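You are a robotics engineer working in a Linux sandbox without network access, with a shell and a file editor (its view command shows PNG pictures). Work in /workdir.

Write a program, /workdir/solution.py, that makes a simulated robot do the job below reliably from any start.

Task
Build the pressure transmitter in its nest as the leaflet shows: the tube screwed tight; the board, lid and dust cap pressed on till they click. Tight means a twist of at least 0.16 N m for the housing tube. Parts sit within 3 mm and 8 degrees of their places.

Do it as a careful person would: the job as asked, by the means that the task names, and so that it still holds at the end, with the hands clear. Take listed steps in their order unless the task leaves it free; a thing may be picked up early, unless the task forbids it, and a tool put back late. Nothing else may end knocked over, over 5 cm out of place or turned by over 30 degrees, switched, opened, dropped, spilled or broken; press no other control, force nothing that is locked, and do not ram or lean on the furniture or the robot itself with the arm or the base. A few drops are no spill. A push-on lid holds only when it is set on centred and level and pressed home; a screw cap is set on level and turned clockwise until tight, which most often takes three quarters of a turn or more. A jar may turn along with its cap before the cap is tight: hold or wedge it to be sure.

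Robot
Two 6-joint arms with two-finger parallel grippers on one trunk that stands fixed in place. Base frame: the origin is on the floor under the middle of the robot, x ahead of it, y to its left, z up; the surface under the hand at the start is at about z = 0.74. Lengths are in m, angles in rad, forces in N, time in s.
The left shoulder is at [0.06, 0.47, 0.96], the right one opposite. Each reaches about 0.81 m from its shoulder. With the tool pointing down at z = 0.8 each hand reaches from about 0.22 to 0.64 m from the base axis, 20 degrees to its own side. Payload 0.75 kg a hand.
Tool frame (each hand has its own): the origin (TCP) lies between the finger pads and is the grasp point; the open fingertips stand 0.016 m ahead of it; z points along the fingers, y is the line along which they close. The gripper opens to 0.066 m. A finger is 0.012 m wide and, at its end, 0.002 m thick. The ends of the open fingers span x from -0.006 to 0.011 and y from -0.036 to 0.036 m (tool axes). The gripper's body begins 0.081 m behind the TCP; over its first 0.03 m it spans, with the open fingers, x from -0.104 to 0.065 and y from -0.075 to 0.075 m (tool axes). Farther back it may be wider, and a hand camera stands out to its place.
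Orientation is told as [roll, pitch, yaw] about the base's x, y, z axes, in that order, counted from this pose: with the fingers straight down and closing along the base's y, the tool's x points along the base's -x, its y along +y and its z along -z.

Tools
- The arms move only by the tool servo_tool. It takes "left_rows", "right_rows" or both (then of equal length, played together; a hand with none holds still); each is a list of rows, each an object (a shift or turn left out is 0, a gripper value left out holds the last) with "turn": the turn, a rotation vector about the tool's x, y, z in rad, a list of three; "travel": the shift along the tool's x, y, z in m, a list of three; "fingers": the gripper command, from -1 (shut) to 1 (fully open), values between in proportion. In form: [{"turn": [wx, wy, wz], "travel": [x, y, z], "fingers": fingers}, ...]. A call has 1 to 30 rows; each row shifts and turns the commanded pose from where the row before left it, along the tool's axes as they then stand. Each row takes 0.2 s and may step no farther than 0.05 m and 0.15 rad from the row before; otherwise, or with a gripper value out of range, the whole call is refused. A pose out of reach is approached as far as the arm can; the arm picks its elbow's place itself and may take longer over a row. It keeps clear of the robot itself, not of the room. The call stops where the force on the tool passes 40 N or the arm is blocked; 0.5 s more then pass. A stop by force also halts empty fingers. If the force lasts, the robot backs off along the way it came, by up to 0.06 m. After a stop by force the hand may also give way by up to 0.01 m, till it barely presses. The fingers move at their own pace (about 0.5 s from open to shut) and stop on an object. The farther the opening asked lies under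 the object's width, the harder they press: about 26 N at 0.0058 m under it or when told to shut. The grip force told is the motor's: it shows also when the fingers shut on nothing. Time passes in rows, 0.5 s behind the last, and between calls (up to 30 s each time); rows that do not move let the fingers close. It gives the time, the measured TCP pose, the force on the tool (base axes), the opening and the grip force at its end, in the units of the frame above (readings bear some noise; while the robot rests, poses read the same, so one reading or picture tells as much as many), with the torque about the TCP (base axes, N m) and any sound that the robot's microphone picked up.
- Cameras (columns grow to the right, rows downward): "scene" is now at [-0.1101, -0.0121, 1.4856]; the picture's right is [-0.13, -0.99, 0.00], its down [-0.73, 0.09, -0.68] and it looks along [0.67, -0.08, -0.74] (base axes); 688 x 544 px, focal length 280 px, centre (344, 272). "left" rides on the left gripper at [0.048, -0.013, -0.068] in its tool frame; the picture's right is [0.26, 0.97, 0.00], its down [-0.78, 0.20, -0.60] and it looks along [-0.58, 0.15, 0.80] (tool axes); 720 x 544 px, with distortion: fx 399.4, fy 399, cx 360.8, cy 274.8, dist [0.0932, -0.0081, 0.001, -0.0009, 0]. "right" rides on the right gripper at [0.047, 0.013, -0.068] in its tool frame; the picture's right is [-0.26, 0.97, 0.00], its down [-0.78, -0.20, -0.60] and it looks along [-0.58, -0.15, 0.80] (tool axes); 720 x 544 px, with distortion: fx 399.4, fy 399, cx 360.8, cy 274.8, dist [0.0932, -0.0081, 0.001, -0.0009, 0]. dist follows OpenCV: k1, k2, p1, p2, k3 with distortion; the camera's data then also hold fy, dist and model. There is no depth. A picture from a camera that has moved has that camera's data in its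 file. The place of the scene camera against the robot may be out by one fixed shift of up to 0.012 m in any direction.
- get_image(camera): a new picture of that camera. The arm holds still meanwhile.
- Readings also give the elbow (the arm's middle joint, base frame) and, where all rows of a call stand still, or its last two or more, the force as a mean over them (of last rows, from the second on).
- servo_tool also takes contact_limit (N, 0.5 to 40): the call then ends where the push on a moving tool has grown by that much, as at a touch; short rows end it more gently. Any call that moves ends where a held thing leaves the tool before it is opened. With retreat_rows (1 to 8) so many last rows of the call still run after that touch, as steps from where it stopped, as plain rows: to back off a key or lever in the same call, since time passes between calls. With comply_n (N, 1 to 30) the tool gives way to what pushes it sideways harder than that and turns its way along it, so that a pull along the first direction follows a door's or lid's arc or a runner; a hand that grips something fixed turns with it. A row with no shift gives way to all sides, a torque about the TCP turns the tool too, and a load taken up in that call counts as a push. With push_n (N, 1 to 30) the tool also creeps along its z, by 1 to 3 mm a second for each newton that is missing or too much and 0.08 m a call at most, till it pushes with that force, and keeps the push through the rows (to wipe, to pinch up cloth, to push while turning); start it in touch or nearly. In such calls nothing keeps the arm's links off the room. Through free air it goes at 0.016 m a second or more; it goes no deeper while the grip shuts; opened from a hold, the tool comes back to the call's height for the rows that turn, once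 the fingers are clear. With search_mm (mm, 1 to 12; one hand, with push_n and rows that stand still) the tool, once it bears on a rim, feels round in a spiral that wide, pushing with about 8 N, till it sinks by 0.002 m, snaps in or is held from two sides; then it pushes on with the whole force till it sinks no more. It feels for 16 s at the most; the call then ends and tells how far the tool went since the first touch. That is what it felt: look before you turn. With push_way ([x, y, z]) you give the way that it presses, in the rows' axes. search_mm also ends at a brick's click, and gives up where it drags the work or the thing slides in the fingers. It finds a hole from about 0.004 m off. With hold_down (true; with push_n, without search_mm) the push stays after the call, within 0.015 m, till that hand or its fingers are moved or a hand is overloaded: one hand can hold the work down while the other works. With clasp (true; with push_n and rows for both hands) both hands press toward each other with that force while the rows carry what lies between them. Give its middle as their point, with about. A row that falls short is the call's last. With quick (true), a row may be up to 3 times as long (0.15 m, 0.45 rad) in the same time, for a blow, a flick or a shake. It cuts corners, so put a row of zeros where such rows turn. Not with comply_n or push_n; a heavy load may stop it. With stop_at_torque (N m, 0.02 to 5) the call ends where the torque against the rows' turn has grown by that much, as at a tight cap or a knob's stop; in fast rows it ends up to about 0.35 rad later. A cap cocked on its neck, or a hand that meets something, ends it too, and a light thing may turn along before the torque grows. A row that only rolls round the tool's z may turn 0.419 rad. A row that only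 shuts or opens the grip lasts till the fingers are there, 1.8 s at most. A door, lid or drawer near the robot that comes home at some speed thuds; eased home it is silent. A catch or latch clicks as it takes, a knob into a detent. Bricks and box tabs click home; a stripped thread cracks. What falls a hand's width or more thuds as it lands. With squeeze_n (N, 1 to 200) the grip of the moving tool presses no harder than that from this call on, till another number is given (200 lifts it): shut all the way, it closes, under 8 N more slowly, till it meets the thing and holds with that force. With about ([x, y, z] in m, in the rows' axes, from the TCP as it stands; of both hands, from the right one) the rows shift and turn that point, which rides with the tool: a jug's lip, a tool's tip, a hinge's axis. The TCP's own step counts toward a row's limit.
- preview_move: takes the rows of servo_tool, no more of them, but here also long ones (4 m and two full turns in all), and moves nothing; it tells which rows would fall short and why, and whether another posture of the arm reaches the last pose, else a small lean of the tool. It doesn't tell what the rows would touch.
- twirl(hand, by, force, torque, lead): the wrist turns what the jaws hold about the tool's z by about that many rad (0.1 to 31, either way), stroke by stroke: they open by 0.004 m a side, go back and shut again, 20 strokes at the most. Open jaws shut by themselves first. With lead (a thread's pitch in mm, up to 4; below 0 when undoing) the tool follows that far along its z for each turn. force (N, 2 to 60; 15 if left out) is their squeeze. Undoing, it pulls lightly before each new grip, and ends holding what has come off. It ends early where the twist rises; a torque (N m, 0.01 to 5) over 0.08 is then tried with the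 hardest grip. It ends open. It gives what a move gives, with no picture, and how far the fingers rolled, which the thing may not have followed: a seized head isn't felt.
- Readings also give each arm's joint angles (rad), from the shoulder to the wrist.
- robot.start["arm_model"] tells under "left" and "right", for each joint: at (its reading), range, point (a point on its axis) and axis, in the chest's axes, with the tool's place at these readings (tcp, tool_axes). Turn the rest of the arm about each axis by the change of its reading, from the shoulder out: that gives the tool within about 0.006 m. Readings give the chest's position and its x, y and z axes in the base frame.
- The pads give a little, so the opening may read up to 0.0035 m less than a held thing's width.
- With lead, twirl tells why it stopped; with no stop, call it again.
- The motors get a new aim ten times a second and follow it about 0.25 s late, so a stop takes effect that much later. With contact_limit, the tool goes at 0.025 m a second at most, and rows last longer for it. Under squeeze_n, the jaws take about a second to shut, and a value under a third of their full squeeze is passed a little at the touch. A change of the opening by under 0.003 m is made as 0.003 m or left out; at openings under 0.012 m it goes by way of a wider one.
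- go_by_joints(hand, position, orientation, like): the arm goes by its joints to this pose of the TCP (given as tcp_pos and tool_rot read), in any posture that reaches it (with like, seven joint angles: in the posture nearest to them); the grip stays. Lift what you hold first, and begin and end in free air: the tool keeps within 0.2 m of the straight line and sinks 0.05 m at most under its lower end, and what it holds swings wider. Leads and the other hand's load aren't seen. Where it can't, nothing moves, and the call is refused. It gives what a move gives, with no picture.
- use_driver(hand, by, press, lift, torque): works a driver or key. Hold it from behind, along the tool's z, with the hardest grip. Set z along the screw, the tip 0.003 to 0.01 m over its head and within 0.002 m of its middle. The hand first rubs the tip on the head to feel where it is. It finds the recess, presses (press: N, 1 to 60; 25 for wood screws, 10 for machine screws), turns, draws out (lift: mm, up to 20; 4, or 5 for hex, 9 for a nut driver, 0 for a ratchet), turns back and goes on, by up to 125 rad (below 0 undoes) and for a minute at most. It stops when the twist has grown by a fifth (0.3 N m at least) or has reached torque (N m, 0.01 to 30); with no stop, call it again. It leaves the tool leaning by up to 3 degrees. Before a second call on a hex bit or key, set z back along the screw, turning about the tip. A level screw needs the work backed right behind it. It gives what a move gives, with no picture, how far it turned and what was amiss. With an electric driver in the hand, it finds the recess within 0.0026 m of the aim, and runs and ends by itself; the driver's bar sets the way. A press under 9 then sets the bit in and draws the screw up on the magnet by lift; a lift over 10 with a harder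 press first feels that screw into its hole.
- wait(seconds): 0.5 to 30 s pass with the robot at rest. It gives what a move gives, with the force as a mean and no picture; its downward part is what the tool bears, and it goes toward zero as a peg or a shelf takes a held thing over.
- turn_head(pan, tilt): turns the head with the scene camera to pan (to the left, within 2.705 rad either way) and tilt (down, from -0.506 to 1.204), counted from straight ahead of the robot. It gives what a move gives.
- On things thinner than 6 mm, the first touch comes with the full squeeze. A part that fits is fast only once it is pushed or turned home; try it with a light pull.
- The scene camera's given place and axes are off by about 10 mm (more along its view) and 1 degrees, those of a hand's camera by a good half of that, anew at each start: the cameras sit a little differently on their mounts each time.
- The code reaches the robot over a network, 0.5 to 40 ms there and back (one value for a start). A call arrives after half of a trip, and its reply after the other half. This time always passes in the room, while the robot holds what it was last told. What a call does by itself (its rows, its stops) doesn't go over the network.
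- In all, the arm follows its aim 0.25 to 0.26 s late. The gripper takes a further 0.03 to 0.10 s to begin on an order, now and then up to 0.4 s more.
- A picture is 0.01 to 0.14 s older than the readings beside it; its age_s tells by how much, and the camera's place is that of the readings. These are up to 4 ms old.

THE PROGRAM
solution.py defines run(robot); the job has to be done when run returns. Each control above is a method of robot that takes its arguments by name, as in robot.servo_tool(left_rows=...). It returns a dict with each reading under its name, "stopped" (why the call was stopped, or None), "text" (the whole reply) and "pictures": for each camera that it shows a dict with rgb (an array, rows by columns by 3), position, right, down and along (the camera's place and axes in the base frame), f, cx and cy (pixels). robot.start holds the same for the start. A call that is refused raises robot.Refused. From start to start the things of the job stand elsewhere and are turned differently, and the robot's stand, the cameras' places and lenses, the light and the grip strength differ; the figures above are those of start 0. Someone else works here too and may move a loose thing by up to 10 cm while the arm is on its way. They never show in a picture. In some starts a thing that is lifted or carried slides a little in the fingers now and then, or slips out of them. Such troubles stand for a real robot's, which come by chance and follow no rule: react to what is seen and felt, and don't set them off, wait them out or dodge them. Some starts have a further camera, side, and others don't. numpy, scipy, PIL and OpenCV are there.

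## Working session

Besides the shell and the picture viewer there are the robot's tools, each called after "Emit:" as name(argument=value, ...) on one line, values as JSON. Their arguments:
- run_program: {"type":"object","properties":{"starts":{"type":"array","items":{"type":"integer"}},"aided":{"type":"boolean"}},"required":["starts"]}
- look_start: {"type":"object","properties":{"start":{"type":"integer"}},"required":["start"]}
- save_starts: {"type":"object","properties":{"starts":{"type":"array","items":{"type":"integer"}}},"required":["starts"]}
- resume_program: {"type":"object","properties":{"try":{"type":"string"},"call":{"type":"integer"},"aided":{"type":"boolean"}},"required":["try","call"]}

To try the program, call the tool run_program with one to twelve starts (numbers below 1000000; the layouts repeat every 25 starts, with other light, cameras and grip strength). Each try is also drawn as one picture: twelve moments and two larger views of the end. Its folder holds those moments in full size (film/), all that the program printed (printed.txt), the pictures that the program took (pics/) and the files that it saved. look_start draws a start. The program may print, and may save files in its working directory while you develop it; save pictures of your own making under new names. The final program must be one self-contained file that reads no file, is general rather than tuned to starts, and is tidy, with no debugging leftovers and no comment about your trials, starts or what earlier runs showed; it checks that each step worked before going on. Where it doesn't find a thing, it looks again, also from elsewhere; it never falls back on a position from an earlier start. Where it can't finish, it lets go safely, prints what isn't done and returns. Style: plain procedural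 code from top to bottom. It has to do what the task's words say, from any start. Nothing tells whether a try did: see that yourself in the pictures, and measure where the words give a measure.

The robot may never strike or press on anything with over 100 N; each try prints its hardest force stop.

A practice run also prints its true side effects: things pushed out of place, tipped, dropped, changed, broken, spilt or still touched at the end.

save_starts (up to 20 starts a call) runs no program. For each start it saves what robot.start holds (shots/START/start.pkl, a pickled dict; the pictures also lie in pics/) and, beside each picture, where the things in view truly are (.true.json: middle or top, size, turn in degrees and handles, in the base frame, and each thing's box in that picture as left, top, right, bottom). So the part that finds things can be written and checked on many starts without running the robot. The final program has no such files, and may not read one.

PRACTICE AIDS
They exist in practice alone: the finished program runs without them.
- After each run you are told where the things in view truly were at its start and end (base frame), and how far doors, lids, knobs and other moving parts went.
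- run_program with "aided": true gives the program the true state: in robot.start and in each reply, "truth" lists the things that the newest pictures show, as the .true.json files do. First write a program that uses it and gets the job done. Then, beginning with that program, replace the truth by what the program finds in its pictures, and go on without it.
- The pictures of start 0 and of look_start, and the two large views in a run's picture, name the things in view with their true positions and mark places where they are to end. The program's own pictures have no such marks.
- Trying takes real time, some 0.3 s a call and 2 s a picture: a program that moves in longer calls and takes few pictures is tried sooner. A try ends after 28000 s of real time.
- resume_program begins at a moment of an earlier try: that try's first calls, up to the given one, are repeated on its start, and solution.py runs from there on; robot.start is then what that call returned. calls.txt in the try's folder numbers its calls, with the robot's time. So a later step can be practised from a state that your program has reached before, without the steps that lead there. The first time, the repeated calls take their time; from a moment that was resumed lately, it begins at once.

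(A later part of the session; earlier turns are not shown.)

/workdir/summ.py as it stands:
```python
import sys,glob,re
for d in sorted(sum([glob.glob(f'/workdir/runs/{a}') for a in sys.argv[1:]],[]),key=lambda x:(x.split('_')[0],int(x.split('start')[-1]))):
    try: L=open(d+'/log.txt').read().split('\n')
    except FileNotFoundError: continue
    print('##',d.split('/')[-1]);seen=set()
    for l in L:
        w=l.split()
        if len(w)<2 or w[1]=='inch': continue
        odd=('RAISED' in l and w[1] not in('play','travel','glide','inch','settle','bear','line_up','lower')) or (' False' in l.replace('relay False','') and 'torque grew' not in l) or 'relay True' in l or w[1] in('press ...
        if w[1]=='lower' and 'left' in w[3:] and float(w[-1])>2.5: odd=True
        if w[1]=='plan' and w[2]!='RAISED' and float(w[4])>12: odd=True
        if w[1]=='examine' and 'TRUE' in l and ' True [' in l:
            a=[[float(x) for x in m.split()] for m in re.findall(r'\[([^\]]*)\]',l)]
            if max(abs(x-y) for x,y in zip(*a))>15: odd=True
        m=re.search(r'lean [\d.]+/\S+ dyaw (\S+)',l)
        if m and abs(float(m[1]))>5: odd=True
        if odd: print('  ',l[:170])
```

Emit:
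run_program(starts=[2,4,7,8,14,20], aided=true)

```text
start 2: the program ran to its end; ended at 551 s after 351 calls; force stops 0; side effects: tx seal is still touched; picture: runs/033_start2/film.png
truly, at the start (base frame, m): pressure port middle [0.399, 0.102, 0.766], turned 15.0 degrees; sealing gasket middle [0.501, 0.256, 0.772], turned -81.0 degrees; measuring cell middle [0.607, 0.18, 0.747], turned -77.0 degrees; board carrier middle [0.558, 0.077, 0.752], turned 55.0 degrees; circuit board middle [0.507, 0.221, 0.781], turned -81.0 degrees; housing tube middle [0.565, -0.004, 0.761], turned -27.0 degrees; connector lid middle [0.518, -0.179, 0.754], turned 6.0 degrees; dust cap middle [0.447, -0.019, 0.748], turned -178.0 degrees; parts holder middle [0.5, 0.266, 0.757], turned -81.0 degrees
truly, at the end (base frame, m): 
Stopped: there is no free way for the gasket. Not done: gasket, cell, carrier, board, tube, lid, cap.
Traceback (most recent call last):
  File "/workdir/core.py", line 1719, in mount
    (set_down if move.relay else insert)(move.hand, move.goal)
    ~~~~~~~~~~~~~~~~~~~~~~~~~~~~~~~~~~~~^^^^^^^^^^^^^^^^^^^^^^
  File "/workdir/harness.py", line 103, in g
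    try: r=f(*a,**k)
           ~^^^^^^^^
  File "/workdir/core.py", line 1542, in insert
    raise Lost
core.Lost

During handling of the above exception, another exception occurred:

Traceback (most recent call last):
  File "/workdir/core.py", line 1733, in run
    mount(name)
    ~~~~~^^^^^^
  File "/workdir/core.py", line 1721, in mount
    empty(move.hand)
    ~~~~~^^^^^^^^^^^
  File "/workdir/harness.py", line 103, in g
    try: r=f(*a,**k)
           ~^^^^^^^^
  File "/workdir/core.py", line 1692, in empty
    return set_down(hand, rests[strain(hand, rests @ inverse(state.held[hand][1])).argmin()])
  File "/workdir/harness.py", line 103, in g
    try: r=f(*a,**k)
           ~^^^^^^^^
  File "/workdir/core.py", line 1423, in set_down
    carry(hand, shift(z=0.03) @ goal)
    ~~~~~^^^^^^^^^^^^^^^^^^^^^^^^^^^^
  File "/workdir/core.py", line 1379, in carry
    raise Stuck(f"there is no free way for the {state.held[hand][0]}")
core.Stuck: there is no free way for the gasket

During handling of the above exception, another exception occurred:

Traceback (most recent call last):
  File "solution.py", line 7, in run
    try: c.run(r)
         ~~~~~^^^
  File "/workdir/core.py", line 1737, in run
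    empty(hand)
    ~~~~~^^^^^^
  File "/workdir/harness.py", line 103, in g
    try: r=f(*a,**k)
           ~^^^^^^^^
  File "/workdir/core.py", line 1692, in empty
    return set_down(hand, rests[strain(hand, rests @ inverse(state.held[hand][1])).argmin()])
  File "/workdir/harness.py", line 103, in g
    try: r=f(*a,**k)
           ~^^^^^^^^
  File "/workdir/core.py", line 1423, in set_down
    carry(hand, shift(z=0.03) @ goal)
    ~~~~~^^^^^^^^^^^^^^^^^^^^^^^^^^^^
  File "/workdir/core.py", line 1379, in carry
    raise Stuck(f"there is no free way for the {state.held[hand][0]}")
core.Stuck: there is no free way for the gasket

start 4: the program ran to its end; ended at 1251 s after 870 calls; force stops 2, the hardest at 40 N; side effects: none; picture: runs/033_start4/film.png
truly, at the start (base frame, m): pressure port middle [0.465, 0.311, 0.766], turned 5.0 degrees; sealing gasket middle [0.556, 0.26, 0.772], turned -84.0 degrees; measuring cell middle [0.65, 0.239, 0.747], turned 136.0 degrees; board carrier middle [0.558, 0.391, 0.752], turned -36.0 degrees; circuit board middle [0.559, 0.225, 0.781], turned -84.0 degrees; housing tube middle [0.474, 0.115, 0.761], turned -97.0 degrees; connector lid middle [0.375, -0.188, 0.754], turned 160.0 degrees; dust cap middle [0.607, -0.261, 0.748], turned -76.0 degrees; parts holder middle [0.555, 0.269, 0.757], turned -84.0 degrees
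truly, at the end (base frame, m): pressure port middle [0.55, 0.05, 0.777], turned 150.0 degrees; housing tube middle [0.55, 0.05, 0.825], turned 168.0 degrees; connector lid middle [0.55, 0.05, 0.873], turned -93.0 degrees; dust cap middle [0.55, 0.05, 0.883], turned 2.0 degrees; parts holder middle [0.555, 0.27, 0.757], turned -84.0 degrees

start 7: the program ran to its end; ended at 2906 s after 2065 calls; force stops 7, the hardest at 46 N; side effects: none; picture: runs/033_start7/film.png
truly, at the start (base frame, m): pressure port middle [0.615, 0.15, 0.766], turned -97.0 degrees; sealing gasket middle [0.428, 0.161, 0.772], turned -119.0 degrees; measuring cell middle [0.416, 0.324, 0.747], turned -4.0 degrees; board carrier middle [0.52, 0.343, 0.752], turned -170.0 degrees; circuit board middle [0.411, 0.13, 0.781], turned -119.0 degrees; housing tube middle [0.601, -0.031, 0.761], turned 73.0 degrees; connector lid middle [0.515, -0.127, 0.754], turned -12.0 degrees; dust cap middle [0.31, -0.178, 0.748], turned 73.0 degrees; parts holder middle [0.433, 0.17, 0.757], turned -119.0 degrees
truly, at the end (base frame, m): pressure port middle [0.5, 0.0, 0.777], turned -150.0 degrees; housing tube middle [0.5, 0.0, 0.825], turned -176.0 degrees; connector lid middle [0.5, 0.0, 0.873], turned 1.0 degrees; dust cap middle [0.5, 0.0, 0.883], turned 119.0 degrees; parts holder middle [0.433, 0.17, 0.757], turned -119.0 degrees

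start 8: the program ran to its end; ended at 689 s after 344 calls; force stops 0; side effects: none; picture: runs/033_start8/film.png
truly, at the start (base frame, m): pressure port middle [0.251, 0.208, 0.764], turned 75.0 degrees; sealing gasket middle [0.379, 0.185, 0.772], turned -64.0 degrees; measuring cell middle [0.341, 0.02, 0.747], turned 51.0 degrees; board carrier middle [0.339, 0.33, 0.752], turned -67.0 degrees; circuit board middle [0.394, 0.153, 0.781], turned -64.0 degrees; housing tube middle [0.541, -0.104, 0.761], turned -55.0 degrees; connector lid middle [0.534, 0.01, 0.754], turned -133.0 degrees; dust cap middle [0.497, -0.198, 0.748], turned -172.0 degrees; parts holder middle [0.374, 0.194, 0.757], turned -64.0 degrees; transmitter leaflet middle [0.738, 0.064, 0.873], turned -81.0 degrees
truly, at the end (base frame, m): pressure port middle [0.251, 0.208, 0.764], turned 75.0 degrees; sealing gasket middle [0.379, 0.185, 0.772], turned -64.0 degrees; measuring cell middle [0.341, 0.02, 0.747], turned 51.0 degrees; board carrier middle [0.339, 0.33, 0.752], turned -67.0 degrees; circuit board middle [0.394, 0.153, 0.781], turned -64.0 degrees; housing tube middle [0.541, -0.104, 0.761], turned -55.0 degrees; connector lid middle [0.329, -0.064, 0.755], turned -163.0 degrees; dust cap middle [0.497, -0.198, 0.748], turned -172.0 degrees; parts holder middle [0.374, 0.194, 0.757], turned -64.0 degrees
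Stopped: the port was not found. Not done: port, gasket, cell, carrier, board, tube, lid, cap.

start 14: the program ran to its end; ended at 416 s after 304 calls; force stops 0; side effects: tx seal is still touched; picture: runs/033_start14/film.png
truly, at the start (base frame, m): pressure port middle [0.397, 0.067, 0.766], turned -92.0 degrees; sealing gasket middle [0.372, 0.184, 0.772], turned -99.0 degrees; measuring cell middle [0.452, -0.026, 0.747], turned -76.0 degrees; board carrier middle [0.611, -0.027, 0.752], turned 113.0 degrees; circuit board middle [0.367, 0.149, 0.781], turned -99.0 degrees; housing tube middle [0.621, 0.072, 0.761], turned -22.0 degrees; connector lid middle [0.374, -0.143, 0.754], turned -95.0 degrees; dust cap middle [0.506, 0.178, 0.748], turned -68.0 degrees; parts holder middle [0.374, 0.194, 0.757], turned -99.0 degrees
truly, at the end (base frame, m): pressure port middle [0.5, 0.05, 0.777], turned -90.0 degrees; sealing gasket middle [0.504, 0.048, 0.817], turned -46.0 degrees; measuring cell middle [0.452, -0.026, 0.747], turned -76.0 degrees; board carrier middle [0.611, -0.027, 0.752], turned 113.0 degrees; circuit board middle [0.366, 0.15, 0.781], turned -99.0 degrees; housing tube middle [0.287, 0.3, 0.761], turned 16.0 degrees; connector lid middle [0.374, -0.143, 0.754], turned -95.0 degrees; dust cap middle [0.506, 0.178, 0.748], turned -68.0 degrees; parts holder middle [0.373, 0.195, 0.757], turned -99.0 degrees; transmitter leaflet middle [0.799, -0.015, 0.873], turned -93.0 degrees
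Stopped: there is no free way for the gasket. Not done: gasket, cell, carrier, board, tube, lid, cap.
Traceback (most recent call last):
  File "/workdir/core.py", line 1719, in mount
    (set_down if move.relay else insert)(move.hand, move.goal)
    ~~~~~~~~~~~~~~~~~~~~~~~~~~~~~~~~~~~~^^^^^^^^^^^^^^^^^^^^^^
  File "/workdir/harness.py", line 103, in g
    try: r=f(*a,**k)
           ~^^^^^^^^
  File "/workdir/core.py", line 1542, in insert
    raise Lost
core.Lost

During handling of the above exception, another exception occurred:

Traceback (most recent call last):
  File "/workdir/core.py", line 1733, in run
    mount(name)
    ~~~~~^^^^^^
  File "/workdir/core.py", line 1721, in mount
    empty(move.hand)
    ~~~~~^^^^^^^^^^^
  File "/workdir/harness.py", line 103, in g
    try: r=f(*a,**k)
           ~^^^^^^^^
  File "/workdir/core.py", line 1692, in empty
    return set_down(hand, rests[strain(hand, rests @ inverse(state.held[hand][1])).argmin()])
  File "/workdir/harness.py", line 103, in g
    try: r=f(*a,**k)
           ~^^^^^^^^
  File "/workdir/core.py", line 1423, in set_down
    carry(hand, shift(z=0.03) @ goal)
    ~~~~~^^^^^^^^^^^^^^^^^^^^^^^^^^^^
  File "/workdir/core.py", line 1379, in carry
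    raise Stuck(f"there is no free way for the {state.held[hand][0]}")
core.Stuck: there is no free way for the gasket

During handling of the above exception, another exception occurred:

Traceback (most recent call last):
  File "solution.py", line 7, in run
    try: c.run(r)
         ~~~~~^^^
  File "/workdir/core.py", line 1737, in run
    empty(hand)
    ~~~~~^^^^^^
  File "/workdir/harness.py", line 103, in g
    try: r=f(*a,**k)
           ~^^^^^^^^
  File "/workdir/core.py", line 1692, in empty
    return set_down(hand, rests[strain(hand, rests @ inverse(state.held[hand][1])).argmin()])
  File "/workdir/harness.py", line 103, in g
    try: r=f(*a,**k)
           ~^^^^^^^^
  File "/workdir/core.py", line 1423, in set_down
    carry(hand, shift(z=0.03) @ goal)
    ~~~~~^^^^^^^^^^^^^^^^^^^^^^^^^^^^
  File "/workdir/core.py", line 1379, in carry
    raise Stuck(f"there is no free way for the {state.held[hand][0]}")
core.Stuck: there is no free way for the gasket

start 20: the program ran to its end; ended at 727 s after 455 calls; force stops 0; side effects: none; picture: runs/033_start20/film.png
truly, at the start (base frame, m): pressure port middle [0.485, 0.198, 0.76], turned 79.0 degrees; sealing gasket middle [0.575, 0.212, 0.772], turned -63.0 degrees; measuring cell middle [0.556, -0.085, 0.747], turned 99.0 degrees; board carrier middle [0.492, 0.098, 0.752], turned 154.0 degrees; circuit board middle [0.59, 0.18, 0.781], turned -63.0 degrees; housing tube middle [0.39, -0.008, 0.761], turned -146.0 degrees; connector lid middle [0.485, -0.12, 0.754], turned -60.0 degrees; dust cap middle [0.465, -0.178, 0.748], turned -88.0 degrees; parts holder middle [0.57, 0.221, 0.757], turned -63.0 degrees
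truly, at the end (base frame, m): pressure port middle [0.316, 0.063, 0.761], turned 30.0 degrees; measuring cell middle [0.556, -0.085, 0.747], turned 99.0 degrees; board carrier middle [0.492, 0.098, 0.752], turned 154.0 degrees; circuit board middle [0.59, 0.18, 0.781], turned -63.0 degrees; housing tube middle [0.39, -0.008, 0.761], turned -146.0 degrees; connector lid middle [0.485, -0.12, 0.754], turned -60.0 degrees; dust cap middle [0.465, -0.178, 0.748], turned -88.0 degrees; parts holder middle [0.57, 0.221, 0.757], turned -63.0 degrees
Stopped: the port would not go home. Not done: port, gasket, cell, carrier, board, tube, lid, cap.
```

```bash
cd /workdir && sed -i "s/ or 'File \"' in l//" summ.py && python3 summ.py 033_start2 033_start14 033_start4 | cut -c1-150 | grep -v core.Stuck; grep -v ' inch ' runs/033_start14/log.txt | awk '$1+0>=150' | grep -A22 'plan   gasket' | cut -c1-160
```

```text
## 033_start2
   52 examine   port False [414.   106.   763.85] lean 143 TRUE [399 102 766] yaw 15.0 tilt 0
   57 examine   port False TRUE [399 102 766] yaw 15.0 tilt 0
   59 examine   port False TRUE [399 102 766] yaw 15.0 tilt 0
   61 find   port True [410.05 103.33 763.55] lean 0 TRUE [399 102 766] yaw 15.0 tilt 0
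   tube     [ 0.56 -0.    0.76] [12.31  1.94 -2.36] lean 90.1/91 dyaw 179.8
   74 plan   tube cost 13.86 left relay True q [-0.8   1.13  0.79  0.32  0.64 -0.52] [-1.04  0.8   1.58  0.79  1.41  0.65]
   103 lower left  8 calls left 4.3
   108 examine   tube False TRUE [371 215 780] yaw -127.0 tilt 179
   113 examine   tube False TRUE [371 215 780] yaw -127.0 tilt 179
   115 examine   tube False TRUE [371 215 780] yaw -127.0 tilt 179
   117 examine   tube False TRUE [371 215 780] yaw -127.0 tilt 179
   119 examine   tube False TRUE [371 215 780] yaw -127.0 tilt 179
   121 examine   tube False TRUE [371 215 780] yaw -127.0 tilt 179
   123 examine   tube False TRUE [371 215 780] yaw -127.0 tilt 179
   127 examine   tube True [735.92  45.55 760.42] lean 91 TRUE [371 215 780] yaw -127.0 tilt 179
   127 find   tube True [735.92  45.55 760.42] lean 91 TRUE [371 215 780] yaw -127.0 tilt 179
   132 examine   tube False [735.92  45.55 760.42] lean 91 TRUE [371 215 780] yaw -127.0 tilt 179
   137 examine   tube False TRUE [371 215 780] yaw -127.0 tilt 179
   139 examine   tube False TRUE [371 215 780] yaw -127.0 tilt 179
   141 examine   tube False TRUE [371 215 780] yaw -127.0 tilt 179
   143 examine   tube False TRUE [371 215 780] yaw -127.0 tilt 179
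   145 examine   tube False TRUE [371 215 780] yaw -127.0 tilt 179
   147 examine   tube False TRUE [371 215 780] yaw -127.0 tilt 179
   149 examine   tube False TRUE [371 215 780] yaw -127.0 tilt 179
   151 examine   tube False TRUE [371 215 780] yaw -127.0 tilt 179
   153 examine   tube False TRUE [371 215 780] yaw -127.0 tilt 179
   157 examine   tube True [735.39  45.93 760.47] lean 91 TRUE [371 215 780] yaw -127.0 tilt 179
   157 find   tube True [735.39  45.93 760.47] lean 91 TRUE [371 215 780] yaw -127.0 tilt 179
   213 examine   tube False [735.39  45.93 760.47] lean 91 TRUE [371 215 780] yaw -127.0 tilt 179
   218 examine   tube False TRUE [371 215 780] yaw -127.0 tilt 179
   220 examine   tube False TRUE [371 215 780] yaw -127.0 tilt 179
   222 examine   tube False TRUE [371 215 780] yaw -127.0 tilt 179
   224 examine   tube False TRUE [371 215 780] yaw -127.0 tilt 179
   226 examine   tube False TRUE [371 215 780] yaw -127.0 tilt 179
   228 examine   tube False TRUE [371 215 780] yaw -127.0 tilt 179
   230 examine   tube False TRUE [371 215 780] yaw -127.0 tilt 179
   232 examine   tube False TRUE [371 215 780] yaw -127.0 tilt 179
   234 examine   tube False TRUE [371 215 780] yaw -127.0 tilt 179
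   238 examine   tube False TRUE [371 215 780] yaw -127.0 tilt 179
   242 examine   tube True [695.02 244.19 759.63] lean 92 TRUE [371 215 780] yaw -127.0 tilt 179
   242 find   tube True [695.02 244.19 759.63] lean 92 TRUE [371 215 780] yaw -127.0 tilt 179
   246 examine   cap False [457.13 -17.84 747.63] lean 0 TRUE [447 -19 748] yaw -178.0 tilt 0
   251 examine   cap True [393.03 -51.93 747.67] lean 0 TRUE [447 -19 748] yaw -178.0 tilt 0
   251 find   cap True [393.03 -51.93 747.67] lean 0 TRUE [447 -19 748] yaw -178.0 tilt 0
   348 lower left  17 calls left 2.7
   351 insert left RAISED Lost() w21.0
   351 travel left False 
   351 set_down left RAISED Stuck('there is no free way for the gasket') w21.0
   351 empty left RAISED Stuck('there is no free way for the gasket') w21.0
   351 travel left False 
   351 set_down left RAISED Stuck('there is no free way for the gasket') w21.0
   351 empty left RAISED Stuck('there is no free way for the gasket') w21.0
   END ['port'] 351 calls 592 s; clock 550.9
## 033_start4
   323 plan   tube cost 8.94 left relay True q [-0.69  0.93  1.08 -0.09  1.08  1.05] [-0.68  0.55  1.84 -0.11  0.69  0.97]
   351 fasten  False tube
   357 resight   tube False [379.33 199.99 759.46] lean 90 TRUE [372 274 761] yaw 178.0 tilt 91
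   357 pick left RAISED Lost() w66.0
   361 examine   tube False TRUE [372 274 761] yaw 178.0 tilt 91
   366 find   tube True [381.42 271.42 759.23] lean 91 TRUE [372 274 761] yaw 178.0 tilt 91
   366 fasten  False tube
   627 play right False stopped in row 3 (right hand): the force on the tool passed its limit at 40 N (the readings are from after the
   627 bear right False (np.int64(20),) z[549.03  38.76 879.46] F[4.3, 4.9, 0.2] twist 0.07 w16.7
   659 press_with_tips right  
   684 press_with_tips right  
   690 fasten  False cap
   739 play left False stopped in row 3 (left hand): the force on the tool passed its limit at 40 N (the readings are from after the 
   739 bear left False (np.int64(26),) z[549.73  53.68 879.05] F[0.9, -1.8, -2.0] twist -0.01 w17.0
   772 press_with_tips left  
   799 press_with_tips left  
   805 fasten  False cap
   END ['port', 'gasket', 'cell', 'carrier', 'board', 'tube', 'lid', 'cap'] 870 calls 1377 s; clock 1250.9
## 033_start14
   52 examine   tube True [636.43  72.57 759.85] lean 90 TRUE [621  72 761] yaw -22.0 tilt 91
   54 examine   port False [408.    70.   763.85] lean 143 TRUE [397  67 766] yaw -92.0 tilt 0
   59 examine   port False TRUE [397  67 766] yaw -92.0 tilt 0
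   61 examine   port False TRUE [397  67 766] yaw -92.0 tilt 0
   63 find   port True [409.47  67.48 763.79] lean 0 TRUE [397  67 766] yaw -92.0 tilt 0
   74 plan   tube cost 20.47 left relay True q [-0.66  1.14  0.84  0.41  0.49  2.55] [-1.06  0.53  2.23  0.77  0.96  0.4 ]
   117 lower left  19 calls left 14.8
   242 lower left  23 calls left 4.3
   267 lower left  15 calls left 3.4
   301 lower left  15 calls left 3.3
   304 insert left RAISED Lost() w21.3
   304 travel left False 
   304 set_down left RAISED Stuck('there is no free way for the gasket') w21.3
   304 empty left RAISED Stuck('there is no free way for the gasket') w21.3
   304 travel left False 
   304 set_down left RAISED Stuck('there is no free way for the gasket') w21.3
   304 empty left RAISED Stuck('there is no free way for the gasket') w21.3
   END ['port'] 304 calls 483 s; clock 415.9
193 plan   gasket cost 9.90 left relay False q [-0.42  0.81  1.48 -0.64  1.33 -0.74] [-0.54  0.88  1.22 -0.89  0.82 -1.56]
196 resight   gasket True [384.   184.65 770.58] lean 0 TRUE [372 184 772] yaw -99.0 tilt 0
198 resight   gasket True [384.19 184.79 770.52] lean 0 TRUE [372 184 772] yaw -99.0 tilt 0
202 settle left True 3 calls [ 0.2 -0.3 -1.3  1.2 -5.1  2. ]
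208 settle left True 5 calls [ 0.2 -0.2  0.2  4.7 -1.6  4.5]
209 set_fingers left True -> 21.1 2.4N
210 pick left  
213 watch left True 
215 gauge left True rel [ 0.2  0.7 18.6  2.7  5.2  0. ] intool [ 4.09 -0.23 15.33] axis [ 676.    5. -737.] sup 0.98
217 settle left True 2 calls [-0.4  0.1 -0.8  1.8  2.6 -3.8]
219 gauge left True rel [ 0.2  0.2 12.  -3.3 -6.   0. ] intool [ 4.09 -0.11 15.17] axis [ 673.    4. -740.] sup 0.96
219 line_up left True 
242 lower left  23 calls left 4.3
244 gauge left True rel [  0.7   0.6   6.4 -15.2 -24.7   0.1] intool [ 3.88  0.23 15.1 ] axis [ 647.    3. -762.] sup 0.98
247 gauge left True rel [ -0.1  -0.2  17.2 -11.7 -17.    0. ] intool [ 3.97 -0.09 14.66] axis [ 654.    0. -757.] sup 0.97
250 settle left True 3 calls [ 0.2  0.1 -0.6 -0.8  4.5  0.2]
252 gauge left True rel [ 0.2 -0.5 10.2  2.3 -4.   0. ] intool [ 3.2  -0.11 15.9 ] axis [ 652.    0. -758.] sup 0.96
252 line_up left True 
267 lower left  15 calls left 3.4
269 gauge left True rel [  0.7   0.2   5.5 -14.4 -16.8   0. ] intool [ 3.53  0.1  16.11] axis [ 634.   -2. -773.] sup 0.97
272 gauge left True rel [  2.2   1.1  17.5 -10.4 -10.8   0. ] intool [ 3.23 -0.38 15.56] axis [ 643.   -3. -766.] sup 0.98
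276 settle left True 4 calls [ 0.4  0.3 -0.2 -2.8  8.1  2.1]
278 gauge left True rel [  0.2  -0.9  11.   -7.8 -17.9   0. ] intool [ 3.32 -0.26 15.97] axis [ 627.   -4. -779.] sup 0.89
```

```bash
cd /workdir && ls && wc -l src/*.py core.py && ls runs | tail -30
```

```text
__pycache__
build.py
bundle.pkl
bundle.py
core.py
crop.py
dev.py
dims.py
ed.py
errm.py
exp.py
fing.py
fing2.py
fing3.py
full.py
harness.py
jm.py
kin.py
lagdata.py
lagplot.py
mont.py
nests.json
nests.py
ov.py
pics
plot.py
prof.py
rp.py
runs
shapes.py
shots
solution.py
src
start0
stiff.py
summ.py
t1.py
t2.py
t3.py
t4.py
t5.py
t6.py
t7.py
t8.py
t9.py
tab.py
tru.py
txt.py
v
vis.py
    94 src/10_head.py
    72 src/20_shapes.py
   234 src/30_arm.py
   105 src/35_room.py
   238 src/40_vision.py
   135 src/45_colour.py
   122 src/50_calib.py
   121 src/60_find.py
   175 src/70_plan.py
   131 src/80_handle.py
   147 src/82_insert.py
    60 src/85_screw.py
   104 src/90_run.py
  1738 core.py
  3476 total
021_start1
022_start1
023_start1
024_start1
025_start1
026_start1
027_start1
028_start1
029_start1
030_start1
031_start0
031_start1
032_start10
032_start11
032_start12
032_start13
032_start2
032_start3
032_start4
032_start5
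032_start6
032_start7
032_start8
032_start9
033_start14
033_start2
033_start20
033_start4
033_start7
033_start8
```

```bash
cd /workdir && cat src/10_head.py src/20_shapes.py src/30_arm.py src/35_room.py
```

```text
"""Builds the pressure transmitter in its nest.

The arms are first calibrated on the nest, which is screwed to the bench. Each part is then found, gripped,
measured in the fingers by both hand cameras, set on the stack and checked there. Poses are 4x4 matrices in the
base frame, in metres; shapes are given in millimetres.
"""
import contextlib
import functools
import itertools
from types import SimpleNamespace

import cv2
import numpy as np
from scipy.optimize import least_squares
from scipy.spatial import ConvexHull
from scipy.spatial.transform import Rotation

MM = 0.001
DEG = np.pi / 180
BENCH = 0.74
HANDS = ("left", "right")
OTHER = {"left": "right", "right": "left"}
SIDE = {"left": 1, "right": -1}
UP = np.array([0.0, 0.0, 1.0])

state = SimpleNamespace()


class Stuck(Exception):
    """The job cannot go on."""


class Lost(Exception):
    """The part in work is not where it was thought to be."""


# ---------------------------------------------------------------- poses

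def turn(vector):
    return cv2.Rodrigues(np.array(vector, float))[0]


def frame(axes=np.eye(3), place=(0, 0, 0)):
    pose = np.eye(4)
    pose[:3, :3], pose[:3, 3] = axes, place
    return pose


def inverse(pose):
    return frame(pose[:3, :3].T, -pose[:3, :3].T @ pose[:3, 3])


def apply(pose, points):
    return np.asarray(points) @ pose[:3, :3].T + pose[:3, 3]


def shift(x=0.0, y=0.0, z=0.0):
    return frame(place=(x, y, z))


def spin(angle):
    return frame(turn([0, 0, angle]))


def nudge(change):
    """The pose of a shift and a rotation vector."""
    return frame(turn(change[3:6]), change[:3])


def change_of(pose):
    return np.r_[pose[:3, 3], Rotation.from_matrix(pose[:3, :3]).as_rotvec()]


def blend(start, end, share):
    rotation = change_of(inverse(start) @ end)[3:]
    return frame(start[:3, :3] @ turn(rotation * share), start[:3, 3] + share * (end[:3, 3] - start[:3, 3]))


def yaw_of(pose):
    return np.arctan2(pose[1, 0], pose[0, 0])


def wrap(angle, period=2 * np.pi):
    return (angle + period / 2) % period - period / 2


def lean_of(pose):
    return np.arccos(np.clip(pose[2, 2], -1, 1))


def about(point, pose):
    """A motion that is made about a point instead of the origin."""
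    return shift(*point) @ pose @ shift(*-point)


# ---------------------------------------------------------------- shapes

def lathe(profile, sides=36, at=(0, 0), phase=0.0):
    """The corners of a round solid, from (diameter, height) pairs."""
    a = phase + np.arange(sides) * 2 * np.pi / sides
    return np.vstack([np.c_[at[0] + d / 2 * np.cos(a), at[1] + d / 2 * np.sin(a), np.full(sides, z)]
                      for d, z in profile])


def disc(diameter, low, high, sides=36, at=(0, 0)):
    return lathe([(diameter, low), (diameter, high)], sides, at)


def hexagon(*profile):
    """A six-sided solid, from (width across flats, height) pairs."""
    return lathe([(flats / np.cos(30 * DEG), z) for flats, z in profile], 6, phase=30 * DEG)


def block(xs, ys, zs):
    return np.array(list(itertools.product(xs, ys, zs)), float)


def shape(*solids, crease=56):
    """A union of convex solids: their face planes, and each edge with the two faces that meet in it.

    Edges show in a picture on the outline, and where the faces meet at more than the crease angle.
    """
    ends, faces, planes = [], [], []
    for corners in solids:
        hull = ConvexHull(corners * MM)
        equations = hull.equations
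        planes.append(equations[np.unique(equations.round(6), axis=0, return_index=True)[1]])
        for i, j in np.ndindex(hull.neighbors.shape):
            k = hull.neighbors[i, j]
            if k > i and equations[i, :3] @ equations[k, :3] < 0.9999:
                ends.append(hull.points[np.delete(hull.simplices[i], j)])
                faces.append(equations[[i, k]])
    faces = np.array(faces)
    corners = np.vstack(solids) * MM
    middle = (corners.min(0) + corners.max(0)) / 2
    return SimpleNamespace(solids=[s * MM for s in solids], corners=corners, planes=planes, ends=np.array(ends),
                           faces=faces, sharp=(faces[:, 0, :3] * faces[:, 1, :3]).sum(1) < np.cos(crease * DEG),
                           middle=middle, radius=np.linalg.norm(corners - middle, axis=1).max())


SHAPES = {
    "nest": shape(block((-54.9, 54.9), (-42, 42), (0, 8.2)), hexagon((59.1, 8.2), (59.1, 35.2)),
                  hexagon((41.7, 35.2), (41.7, 35.23)),
                  *[disc(9.6, 8.2, 11.5, 16, (x, y)) for x in (-45, 45) for y in (-32, 32)]),
    "holder": shape(block((-65, 65), (-30, 30), (0, 21.6)), disc(22.4, 21.6, 21.63, 24, (-36, 0)),
                    disc(15.9, 21.6, 30, 20, (10, 0)), disc(11, 30, 34.5, 20, (10, 0)),
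                    block((30, 60), (-6, 6), (21.6, 30.4))),
    "port": shape(disc(20.8, 0, 17.9), hexagon((39.4, 17.9), (41.4, 19.2), (41.4, 32.9), (39.4, 34.2)),
                  lathe([(34.2, 34.2), (34.2, 42.9), (31.8, 44)]), lathe([(12.2, 44), (12.2, 50.8), (9.6, 52.2)], 24),
                  disc(2.6, 52.2, 52.23, 12), crease=40),
    "gasket": shape(lathe([(17.6 + 4.4 * np.cos(a), 2.2 + 2.2 * np.sin(a)) for a in np.arange(-3, 4) * 30 * DEG])),
    "cell": shape(lathe([(25.9, 0), (25.9, 13), (24.7, 13.6)]), disc(16.8, 13.6, 13.63), disc(8, 13.63, 13.66, 24)),
    "carrier": shape(disc(31.9, 0, 10.9), *[block((9.5 * s, 14.7 * s), (-3.95, 3.95), (10.9, 24.8)) for s in (-1, 1)]),
    "board": shape(block((-12, 12), (-0.8, 0.8), (0, 37.6))),
    "tube": shape(lathe([(41.5, 0), (41.5, 11.4), (40, 12)]), disc(40, 12, 80), disc(34, 80, 80.03),
                  disc(35, -0.03, 0)),
    "lid": shape(disc(32, 0, 6.9), lathe([(39.7, 6.9), (39.7, 15.3), (36.8, 17)]),
                 lathe([(11.9, 17), (11.9, 28), (10.4, 28.8)], 24)),
    "cap": shape(lathe([(18.9, 0), (18.9, 0.9), (17.2, 14.7), (15.6, 15.7)])),
    "finger": shape(np.array([[-1.5, 0, 17], [8.5, 0, 17.8], [-1.5, 2, 17], [8.5, 2, 17.5], [-26, 7, -50],
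                              [36, 7, -50], [-26, 30, -50], [36, 32, -50], [14.3, 17.3, -15]])),
}

# The three straight edges that the hand's camera sees of a fingertip, in the tool frame with the fingers shut.
TIP_EDGES = MM * np.array([[(0.5, -0.09, 17.25), (6.5, 0.03, 17.48)], [(-3.31, 0.24, 13.8), (-13.69, 3.13, -15)],
                           [(8.29, 3.11, 14.55), (12.94, 13.05, -8.4)]])

# ---------------------------------------------------------------- arms
# Joints: waist, shoulder, elbow, forearm roll, wrist pitch, wrist roll, counted alike for both arms.

SHOULDER = {hand: np.array([0.06, 0.47 * SIDE[hand], 0.96]) for hand in HANDS}
UPPER_ARM, FOREARM, HAND_LENGTH = np.array([0.05955, 0, 0.3]), 0.3, 0.2
DOWN = np.diag([-1.0, 1.0, -1.0])
FLANGE = turn([0, -np.pi / 2, 0]) @ DOWN
LOWEST = np.array([-1.8, -1.0, 0.47, -2.6, 0.22, -2.9])
HIGHEST = np.array([1.8, 1.19, 2.9, 2.6, 2.1, 2.9])
STIFFNESS = np.array([250.0, 280.0, 230.0, 25.0, 45.0, 10.0])
MIRROR = {hand: np.array([-side, 1, 1, -side, 1, -side]) for hand, side in SIDE.items()}
OPEN = 0.066
PINCH = np.array([3.5, 0, 16]) * MM


def chain(hand, joints):
    """The tool's pose, the joints' axes and a point on each."""
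    axes, points = [], []
    rotation, place = np.eye(3), SHOULDER[hand]
    links = (np.zeros(3), UPPER_ARM, [FOREARM, 0, 0], np.zeros(3), np.zeros(3), [HAND_LENGTH, 0, 0])
    for axis, angle, link in zip((2, 1, 1, 0, 1, 0), joints - [0, 0, np.pi / 2, 0, 0, 0], links):
        axes.append(rotation[:, axis])
        points.append(place)
        rotation = rotation @ turn(np.eye(3)[axis] * angle)
        place = place + rotation @ link
    return frame(rotation @ FLANGE, place), np.array(axes), np.array(points)


def jacobian(hand, joints, point):
    _, axes, points = chain(hand, joints)
    return np.vstack([np.cross(axes, point - points).T, axes.T])


def solve_joints(hand, poses):
    """The joint angles for one tool pose or many; out of reach the elbow reads 0."""
    wrist = poses[..., :3, 3] - HAND_LENGTH * poses[..., :3, 2] - SHOULDER[hand]
    waist = np.arctan2(wrist[..., 1], wrist[..., 0])
    span, upper = np.linalg.norm(wrist, axis=-1), np.linalg.norm(UPPER_ARM)
    bend = np.arccos(np.clip((span ** 2 - upper ** 2 - FOREARM ** 2) / (2 * upper * FOREARM), -1, 1))
    crook = np.arctan2(UPPER_ARM[0], UPPER_ARM[2])
    shoulder = np.arccos(wrist[..., 2] / span) - crook - np.arctan2(FOREARM * np.sin(bend),
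                                                                    upper + FOREARM * np.cos(bend))
    elbow = bend + crook
    forearm = Rotation.from_euler("ZY", np.c_[waist.ravel(), (shoulder + elbow).ravel() - np.pi / 2]).inv()
    m = forearm.as_matrix().reshape(waist.shape + (3, 3)) @ poses[..., :3, :3] @ FLANGE.T
    return np.stack([waist, shoulder, np.where(bend > 0, elbow, 0), np.arctan2(m[..., 1, 0], -m[..., 2, 0]),
                     np.arccos(np.clip(m[..., 0, 0], -1, 1)), np.arctan2(m[..., 0, 1], m[..., 0, 2])], -1)


def levers(hand, joints):
    """How far the hand's weight hangs out from each joint."""
    tool = chain(hand, joints)[0]
    return -jacobian(hand, joints, apply(tool, [0, 0, -0.12]))[2]


def true_joints(hand, joints, errors=None):
    """The links' angles at these motor readings: each is off by a constant and sags with its lever."""
    errors = state.errors[hand] if errors is None else errors
    return joints + errors[:6] + errors[6:12] * (levers(hand, joints) - [0, 0.4, 0.25, 0, 0, 0])


def motor_joints(hand, tool):
    joints = solve_joints(hand, tool)
    motors = joints - state.errors[hand][:6]
    return motors - (true_joints(hand, motors) - joints)


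def read_pose(reply, hand):
    return frame(Rotation.from_euler("xyz", reply[hand + "_tool_rot"]).as_matrix() @ DOWN, reply[hand + "_tcp_pos"])


def read_joints(hand):
    """The motors' angles: their coarse readings, refined by the tool's pose."""
    joints = np.delete(state.reply[hand + "_joint angles"], 2) * MIRROR[hand]
    rough, read = chain(hand, joints)[0], read_pose(state.reply, hand)
    miss = np.r_[read[:3, 3] - rough[:3, 3], change_of(read @ inverse(rough))[3:]]
    weights = np.array([8, 8, 8, 0.6, 0.6, 0.6])
    rates = weights[:, None] * jacobian(hand, joints, rough[:3, 3])
    return joints + np.linalg.solve(rates.T @ rates + np.eye(6), rates.T @ (weights * miss))


def tool_pose(hand):
    return chain(hand, true_joints(hand, read_joints(hand)))[0]


def opening(hand):
    return state.reply[hand + "_opening"]


def reachable(hand, poses):
    joints = solve_joints(hand, poses) - state.errors[hand][:6]
    return ((joints > LOWEST) & (joints < HIGHEST)).all(-1)


def bearing(hand, point):
    return np.arctan2(point[1] - SHOULDER[hand][1], point[0] - SHOULDER[hand][0])


def slanted(heading, slant, place=(0, 0, 0)):
    """A tool pose whose fingers lean from straight down toward a heading, the camera behind them."""
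    return frame(turn([0, 0, heading]) @ turn([0, -slant, 0]) @ DOWN, place)


def play(hand, aims, step=0.03, fingers=None, **options):
    """Sends the motors through these joint aims. The commanded pose is kept track of."""
    rows, joints = [], state.aim[hand]
    pose = chain(hand, joints)[0]
    for aim in aims:
        count = 1
        while True:
            poses = [chain(hand, joints + (aim - joints) * (i + 1) / count)[0] for i in range(count)]
            moves = np.array([change_of(inverse(a) @ b) for a, b in zip([pose] + poses, poses)])
            excess = max(np.linalg.norm(moves[:, :3], axis=1).max() / step,
                         np.linalg.norm(moves[:, 3:], axis=1).max() / min(0.14, 6 * step))
            if excess <= 1:
                break
            count = int(np.ceil(count * excess))
        rows += [{"travel": move[:3].tolist(), "turn": move[3:].tolist()} for move in moves]
        joints, pose = aim, poses[-1]
    if fingers is not None:
        rows[0]["fingers"] = float(np.clip(2 * fingers / OPEN - 1, -1, 1))
    state.aim[hand] = joints
    for first in range(0, len(rows), 30):
        state.reply = state.robot.servo_tool(**{hand + "_rows": rows[first:first + 30]}, **options)
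        state.clicks += any(sound in state.reply["text"].partition("heard:")[2] for sound in ("snap", "click"))
        if state.reply["stopped"]:
            state.aim[hand] = read_joints(hand)
            if "left the tool" in state.reply["stopped"] and hand in state.held:
                raise Lost
            return False
    return True


def give(hand, joints, force):
    """How far the joints yield to a force on the fingertips."""
    return jacobian(hand, joints, apply(chain(hand, joints)[0], PINCH))[:3].T @ force / STIFFNESS


def lags(hand, joints):
    """How far each joint trails its aim while it slides backward (row 0) and forward (row 1)."""
    lever = levers(hand, joints)
    weight = PARTS[state.held[hand][0]].weight if hand in state.held else 0
    return (MM * np.array([[3, 72 * lever[1], 16, 3.5, 6, 4.5], [-2.5, 14 * lever[1], -3, -3.5, -6, -4.5]])
            + give(hand, joints, -weight * UP) + state.lag_change[hand])


def learn_lags(hand, goal, way):
    miss = np.clip(read_joints(hand) - goal, -5 * MM, 5 * MM)
    state.lag_change[hand] = np.clip(state.lag_change[hand] + 0.3 * np.array([miss * (way < 0), miss * (way > 0)]),
                                     -15 * MM, 15 * MM)


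def aim_for(hand, goal, way):
    """An aim that leads each moving joint by its friction, and leaves the others in the middle of their play."""
    back, forward = lags(hand, goal)
    return goal - (back + forward + np.sign(way) * (forward - back)) / 2


def follow(hand, goals, step=0.03, **options):
    """Takes the motors through these joint goals."""
    aims = [aim_for(hand, goal, goal - last) for last, goal in zip([read_joints(hand)] + goals, goals)]
    return play(hand, aims + aims[-1:], step, **options)


def glide(hand, goal, step=0.03, **options):
    """Moves the tool along a straight line."""
    start = tool_pose(hand)
    move = change_of(inverse(start) @ goal)
    count = int(max(np.linalg.norm(move[:3]) / step, np.linalg.norm(move[3:]) / min(0.14, 6 * step)) * 1.15) + 1
    return follow(hand, [motor_joints(hand, blend(start, goal, (i + 1) / count)) for i in range(count)], step,
                  **options)


def miss_of(hand, goal, point):
    """The shift of a point of the tool, and the turn, that are left to a goal pose."""
    tool = tool_pose(hand)
    return np.r_[apply(goal, point) - apply(tool, point), change_of(goal @ inverse(tool))[3:]]


def inch(hand, goal, point, push=0.0, learn=True):
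    """One small step, with a push downward. Joints that would hardly move stay, and the others make up for them."""
    joints = read_joints(hand)
    weights = 1 / (MM * np.array([0.15, 0.15, 0.5, 8, 8, 8]))
    rates = weights[:, None] * jacobian(hand, true_joints(hand, joints), apply(tool_pose(hand), point))
    miss = weights * np.clip(miss_of(hand, goal, point), *np.outer([-1, 1], np.repeat([8 * MM, 5 * DEG], 3)))
    free = np.ones(6, bool)
    for least in ([0, 0, 8, 0, 0, 0], [1.2, 1.5, 0, 0, 0, 0], [0, 0, 0, 1, 1, 6], np.zeros(6)):
        move = np.zeros(6)
        move[free] = np.linalg.lstsq(rates[:, free], miss, rcond=None)[0]
        free &= np.abs(move) >= MM * np.array(least)
    aim = aim_for(hand, joints + move, move) + give(hand, joints, -push * UP)
    done = play(hand, [aim, aim])
    if done and learn:
        learn_lags(hand, joints + move, move)
    return done


def settle(hand, goal, point=PINCH, within=0.6 * MM, tries=10):
    """Brings a point of the tool to rest on its goal. Each try scatters anew, so the wish is eased as they go."""
    for count in range(tries):
        miss = miss_of(hand, goal, point)
        if np.linalg.norm(miss * [1, 1, 0.4, 0.02, 0.02, 0.02]) < within * (1 + count / tries):
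            break
        if not inch(hand, goal, point):
            return False
    return True


def bear(hand, push, torque=0.0):
    """Stays in place, bearing down with a force and twisting clockwise about the upright with a torque."""
    joints = read_joints(hand)
    yielded = give(hand, joints, -push * UP) - chain(hand, joints)[1][:, 2] * torque / STIFFNESS
    return play(hand, [aim_for(hand, joints, np.where(np.abs(yielded) > 2 * MM, yielded, 0)) + yielded] * 3)


def set_fingers(hand, width, squeeze=200):
    return play(hand, [state.aim[hand]], fingers=width, squeeze_n=squeeze)


def swing(hand, goal):
    """Goes by the joints through free air. This also fixes the commanded pose anew."""
    joints = motor_joints(hand, goal)
    joints = joints - lags(hand, joints).mean(0)
    pose = chain(hand, joints)[0]
    try:
        state.reply = state.robot.go_by_joints(
            hand=hand, position=pose[:3, 3].tolist(), like=np.insert(joints * MIRROR[hand], 2, 0).tolist(),
            orientation=Rotation.from_matrix(pose[:3, :3] @ DOWN).as_euler("xyz").tolist())
    except state.robot.Refused:
        return follow(hand, [joints])
    state.aim[hand] = read_joints(hand) if state.reply["stopped"] else joints
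    return not state.reply["stopped"]


# ---------------------------------------------------------------- keeping clear
# The room is a map of heights over the bench.

CELL, MAP_CORNER, MAP_SIZE = 2 * MM, np.array([0.0, -0.8]), (500, 800)
CLUTTER = 0.065


def along_edges(solid, gap):
    return np.vstack([np.linspace(a, b, int(np.linalg.norm(b - a) / gap) + 2) for a, b in solid.ends])


FINGER_POINTS = along_edges(SHAPES["finger"], 9 * MM)
BODY_POINTS = along_edges(shape(block((-30, 36), (-75, 75), (-110, -81)), block((-105, -55), (-22, 22), (-135, -88)),
                                block((36, 66), (-26, 26), (-95, -64)), block((-35, 35), (-35, 35), (-230, -110))),
                          25 * MM)


def disc_of(radius, cell=CELL):
    return cv2.getStructuringElement(cv2.MORPH_ELLIPSE, (2 * int(round(radius / cell)) + 1,) * 2)


def finger_poses(tool, width):
    return [tool @ frame(np.diag([1.0, side, 1.0]), (0, side * width / 2, 0)) for side in (-1, 1)]


def finger_points(*widths):
    return np.vstack([apply(pose, FINGER_POINTS) for width in widths for pose in finger_poses(np.eye(4), width)])


def hand_points(width):
    return np.vstack([finger_points(width), BODY_POINTS])


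def height_map(skip=(), beside=None, floor=0.0):
    """The heights of the furniture, of the things but those skipped, and of the arm that another moves beside."""
    solids = [apply(pose, solid) for name, pose in state.things.items() if name not in skip
              for solid in SHAPES[name].solids]
    if beside:
        tool = tool_pose(beside)
        arm = [end + block((-1, 1), (-1, 1), (0, 10)) * 0.05 for end in (SHOULDER[beside], apply(tool, [0, 0, -0.2]))]
        solids += [np.vstack(arm), apply(tool, hand_points(OPEN))]
    heights = np.zeros(MAP_SIZE, np.float32)
    for corners in sorted(solids, key=lambda corners: corners[:, 2].max()):
        cells = np.rint((corners[:, :2] - MAP_CORNER) / CELL).astype(np.int32)
        cv2.fillConvexPoly(heights, cv2.convexHull(cells[:, ::-1].copy()), corners[:, 2].max() - BENCH)
    return np.maximum(np.maximum(heights, state.furniture), floor)


def headroom(heights, poses, points, margin):
    """How far these points of the tool stay above what lies within a margin beside them, for each pose."""
    heights = cv2.dilate(heights, disc_of(margin))
    poses, points = poses.astype(np.float32), points.astype(np.float32)
    places = points @ np.swapaxes(poses[..., :3, :3], -1, -2) + poses[..., None, :3, 3]
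    rows, columns = (np.clip((places[..., i] - float(MAP_CORNER[i])) / CELL + 0.5, 0, MAP_SIZE[i] - 1).astype(np.int16)
                     for i in (0, 1))
    return (places[..., 2] - BENCH - heights[rows, columns]).min(-1)


def moving_points(hand):
    points = hand_points(opening(hand))
    if hand in state.held:
        name, in_tool = state.held[hand]
        points = np.vstack([points, apply(in_tool, SHAPES[name].corners)])
    return points


def raised(hand, pose, lift):
    """A pose that is lifted, and drawn in as far as is needed to stay in reach."""
    out = bearing(hand, pose[:3, 3])
    for draw in np.linspace(0, 0.6, 5) * lift:
        lifted = shift(-draw * np.cos(out), -draw * np.sin(out), lift) @ pose
        if motor_joints(hand, lifted)[2] > LOWEST[2] + 0.1:
            break
    return lifted


def travel(hand, goal, floor=CLUTTER):
    """Goes to a pose over everything in the way. The way is lifted at both ends as far as is needed."""
    heights, points = height_map(beside=OTHER[hand], floor=floor), moving_points(hand)
    start, best = tool_pose(hand), None
    for lifts in sorted(itertools.product((0, 0.015, 0.03, 0.05, 0.08, 0.12, 0.17), repeat=2), key=sum):
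        ends = [raised(hand, pose, lift) for pose, lift in zip((start, goal), lifts)]
        way = np.linspace(*(motor_joints(hand, end) for end in ends), 20)
        poses = np.array([chain(hand, true_joints(hand, joints))[0] for joints in way])
        room = headroom(heights, poses, points, 12 * MM).min()
        if way[:, 2].min() > LOWEST[2] - 0.15 and (best is None or room > best[0] + MM):
            best = room, ends
            if room > 10 * MM:
                break
    if best is None or best[0] < 0:
        return False
    first, last = best[1]
    stops = blend(start, first, 0.5), first, last, blend(last, goal, 0.5), goal
    return follow(hand, [motor_joints(hand, pose) for pose in stops])


def parking(hand):
    return slanted(-0.15 * SIDE[hand], 0, (0.3, 0.45 * SIDE[hand], 1.0))


def park(*hands):
    for hand in hands:
        if np.linalg.norm(tool_pose(hand)[:3, 3] - parking(hand)[:3, 3]) > 0.03 and travel(hand, parking(hand)):
            swing(hand, parking(hand))
```

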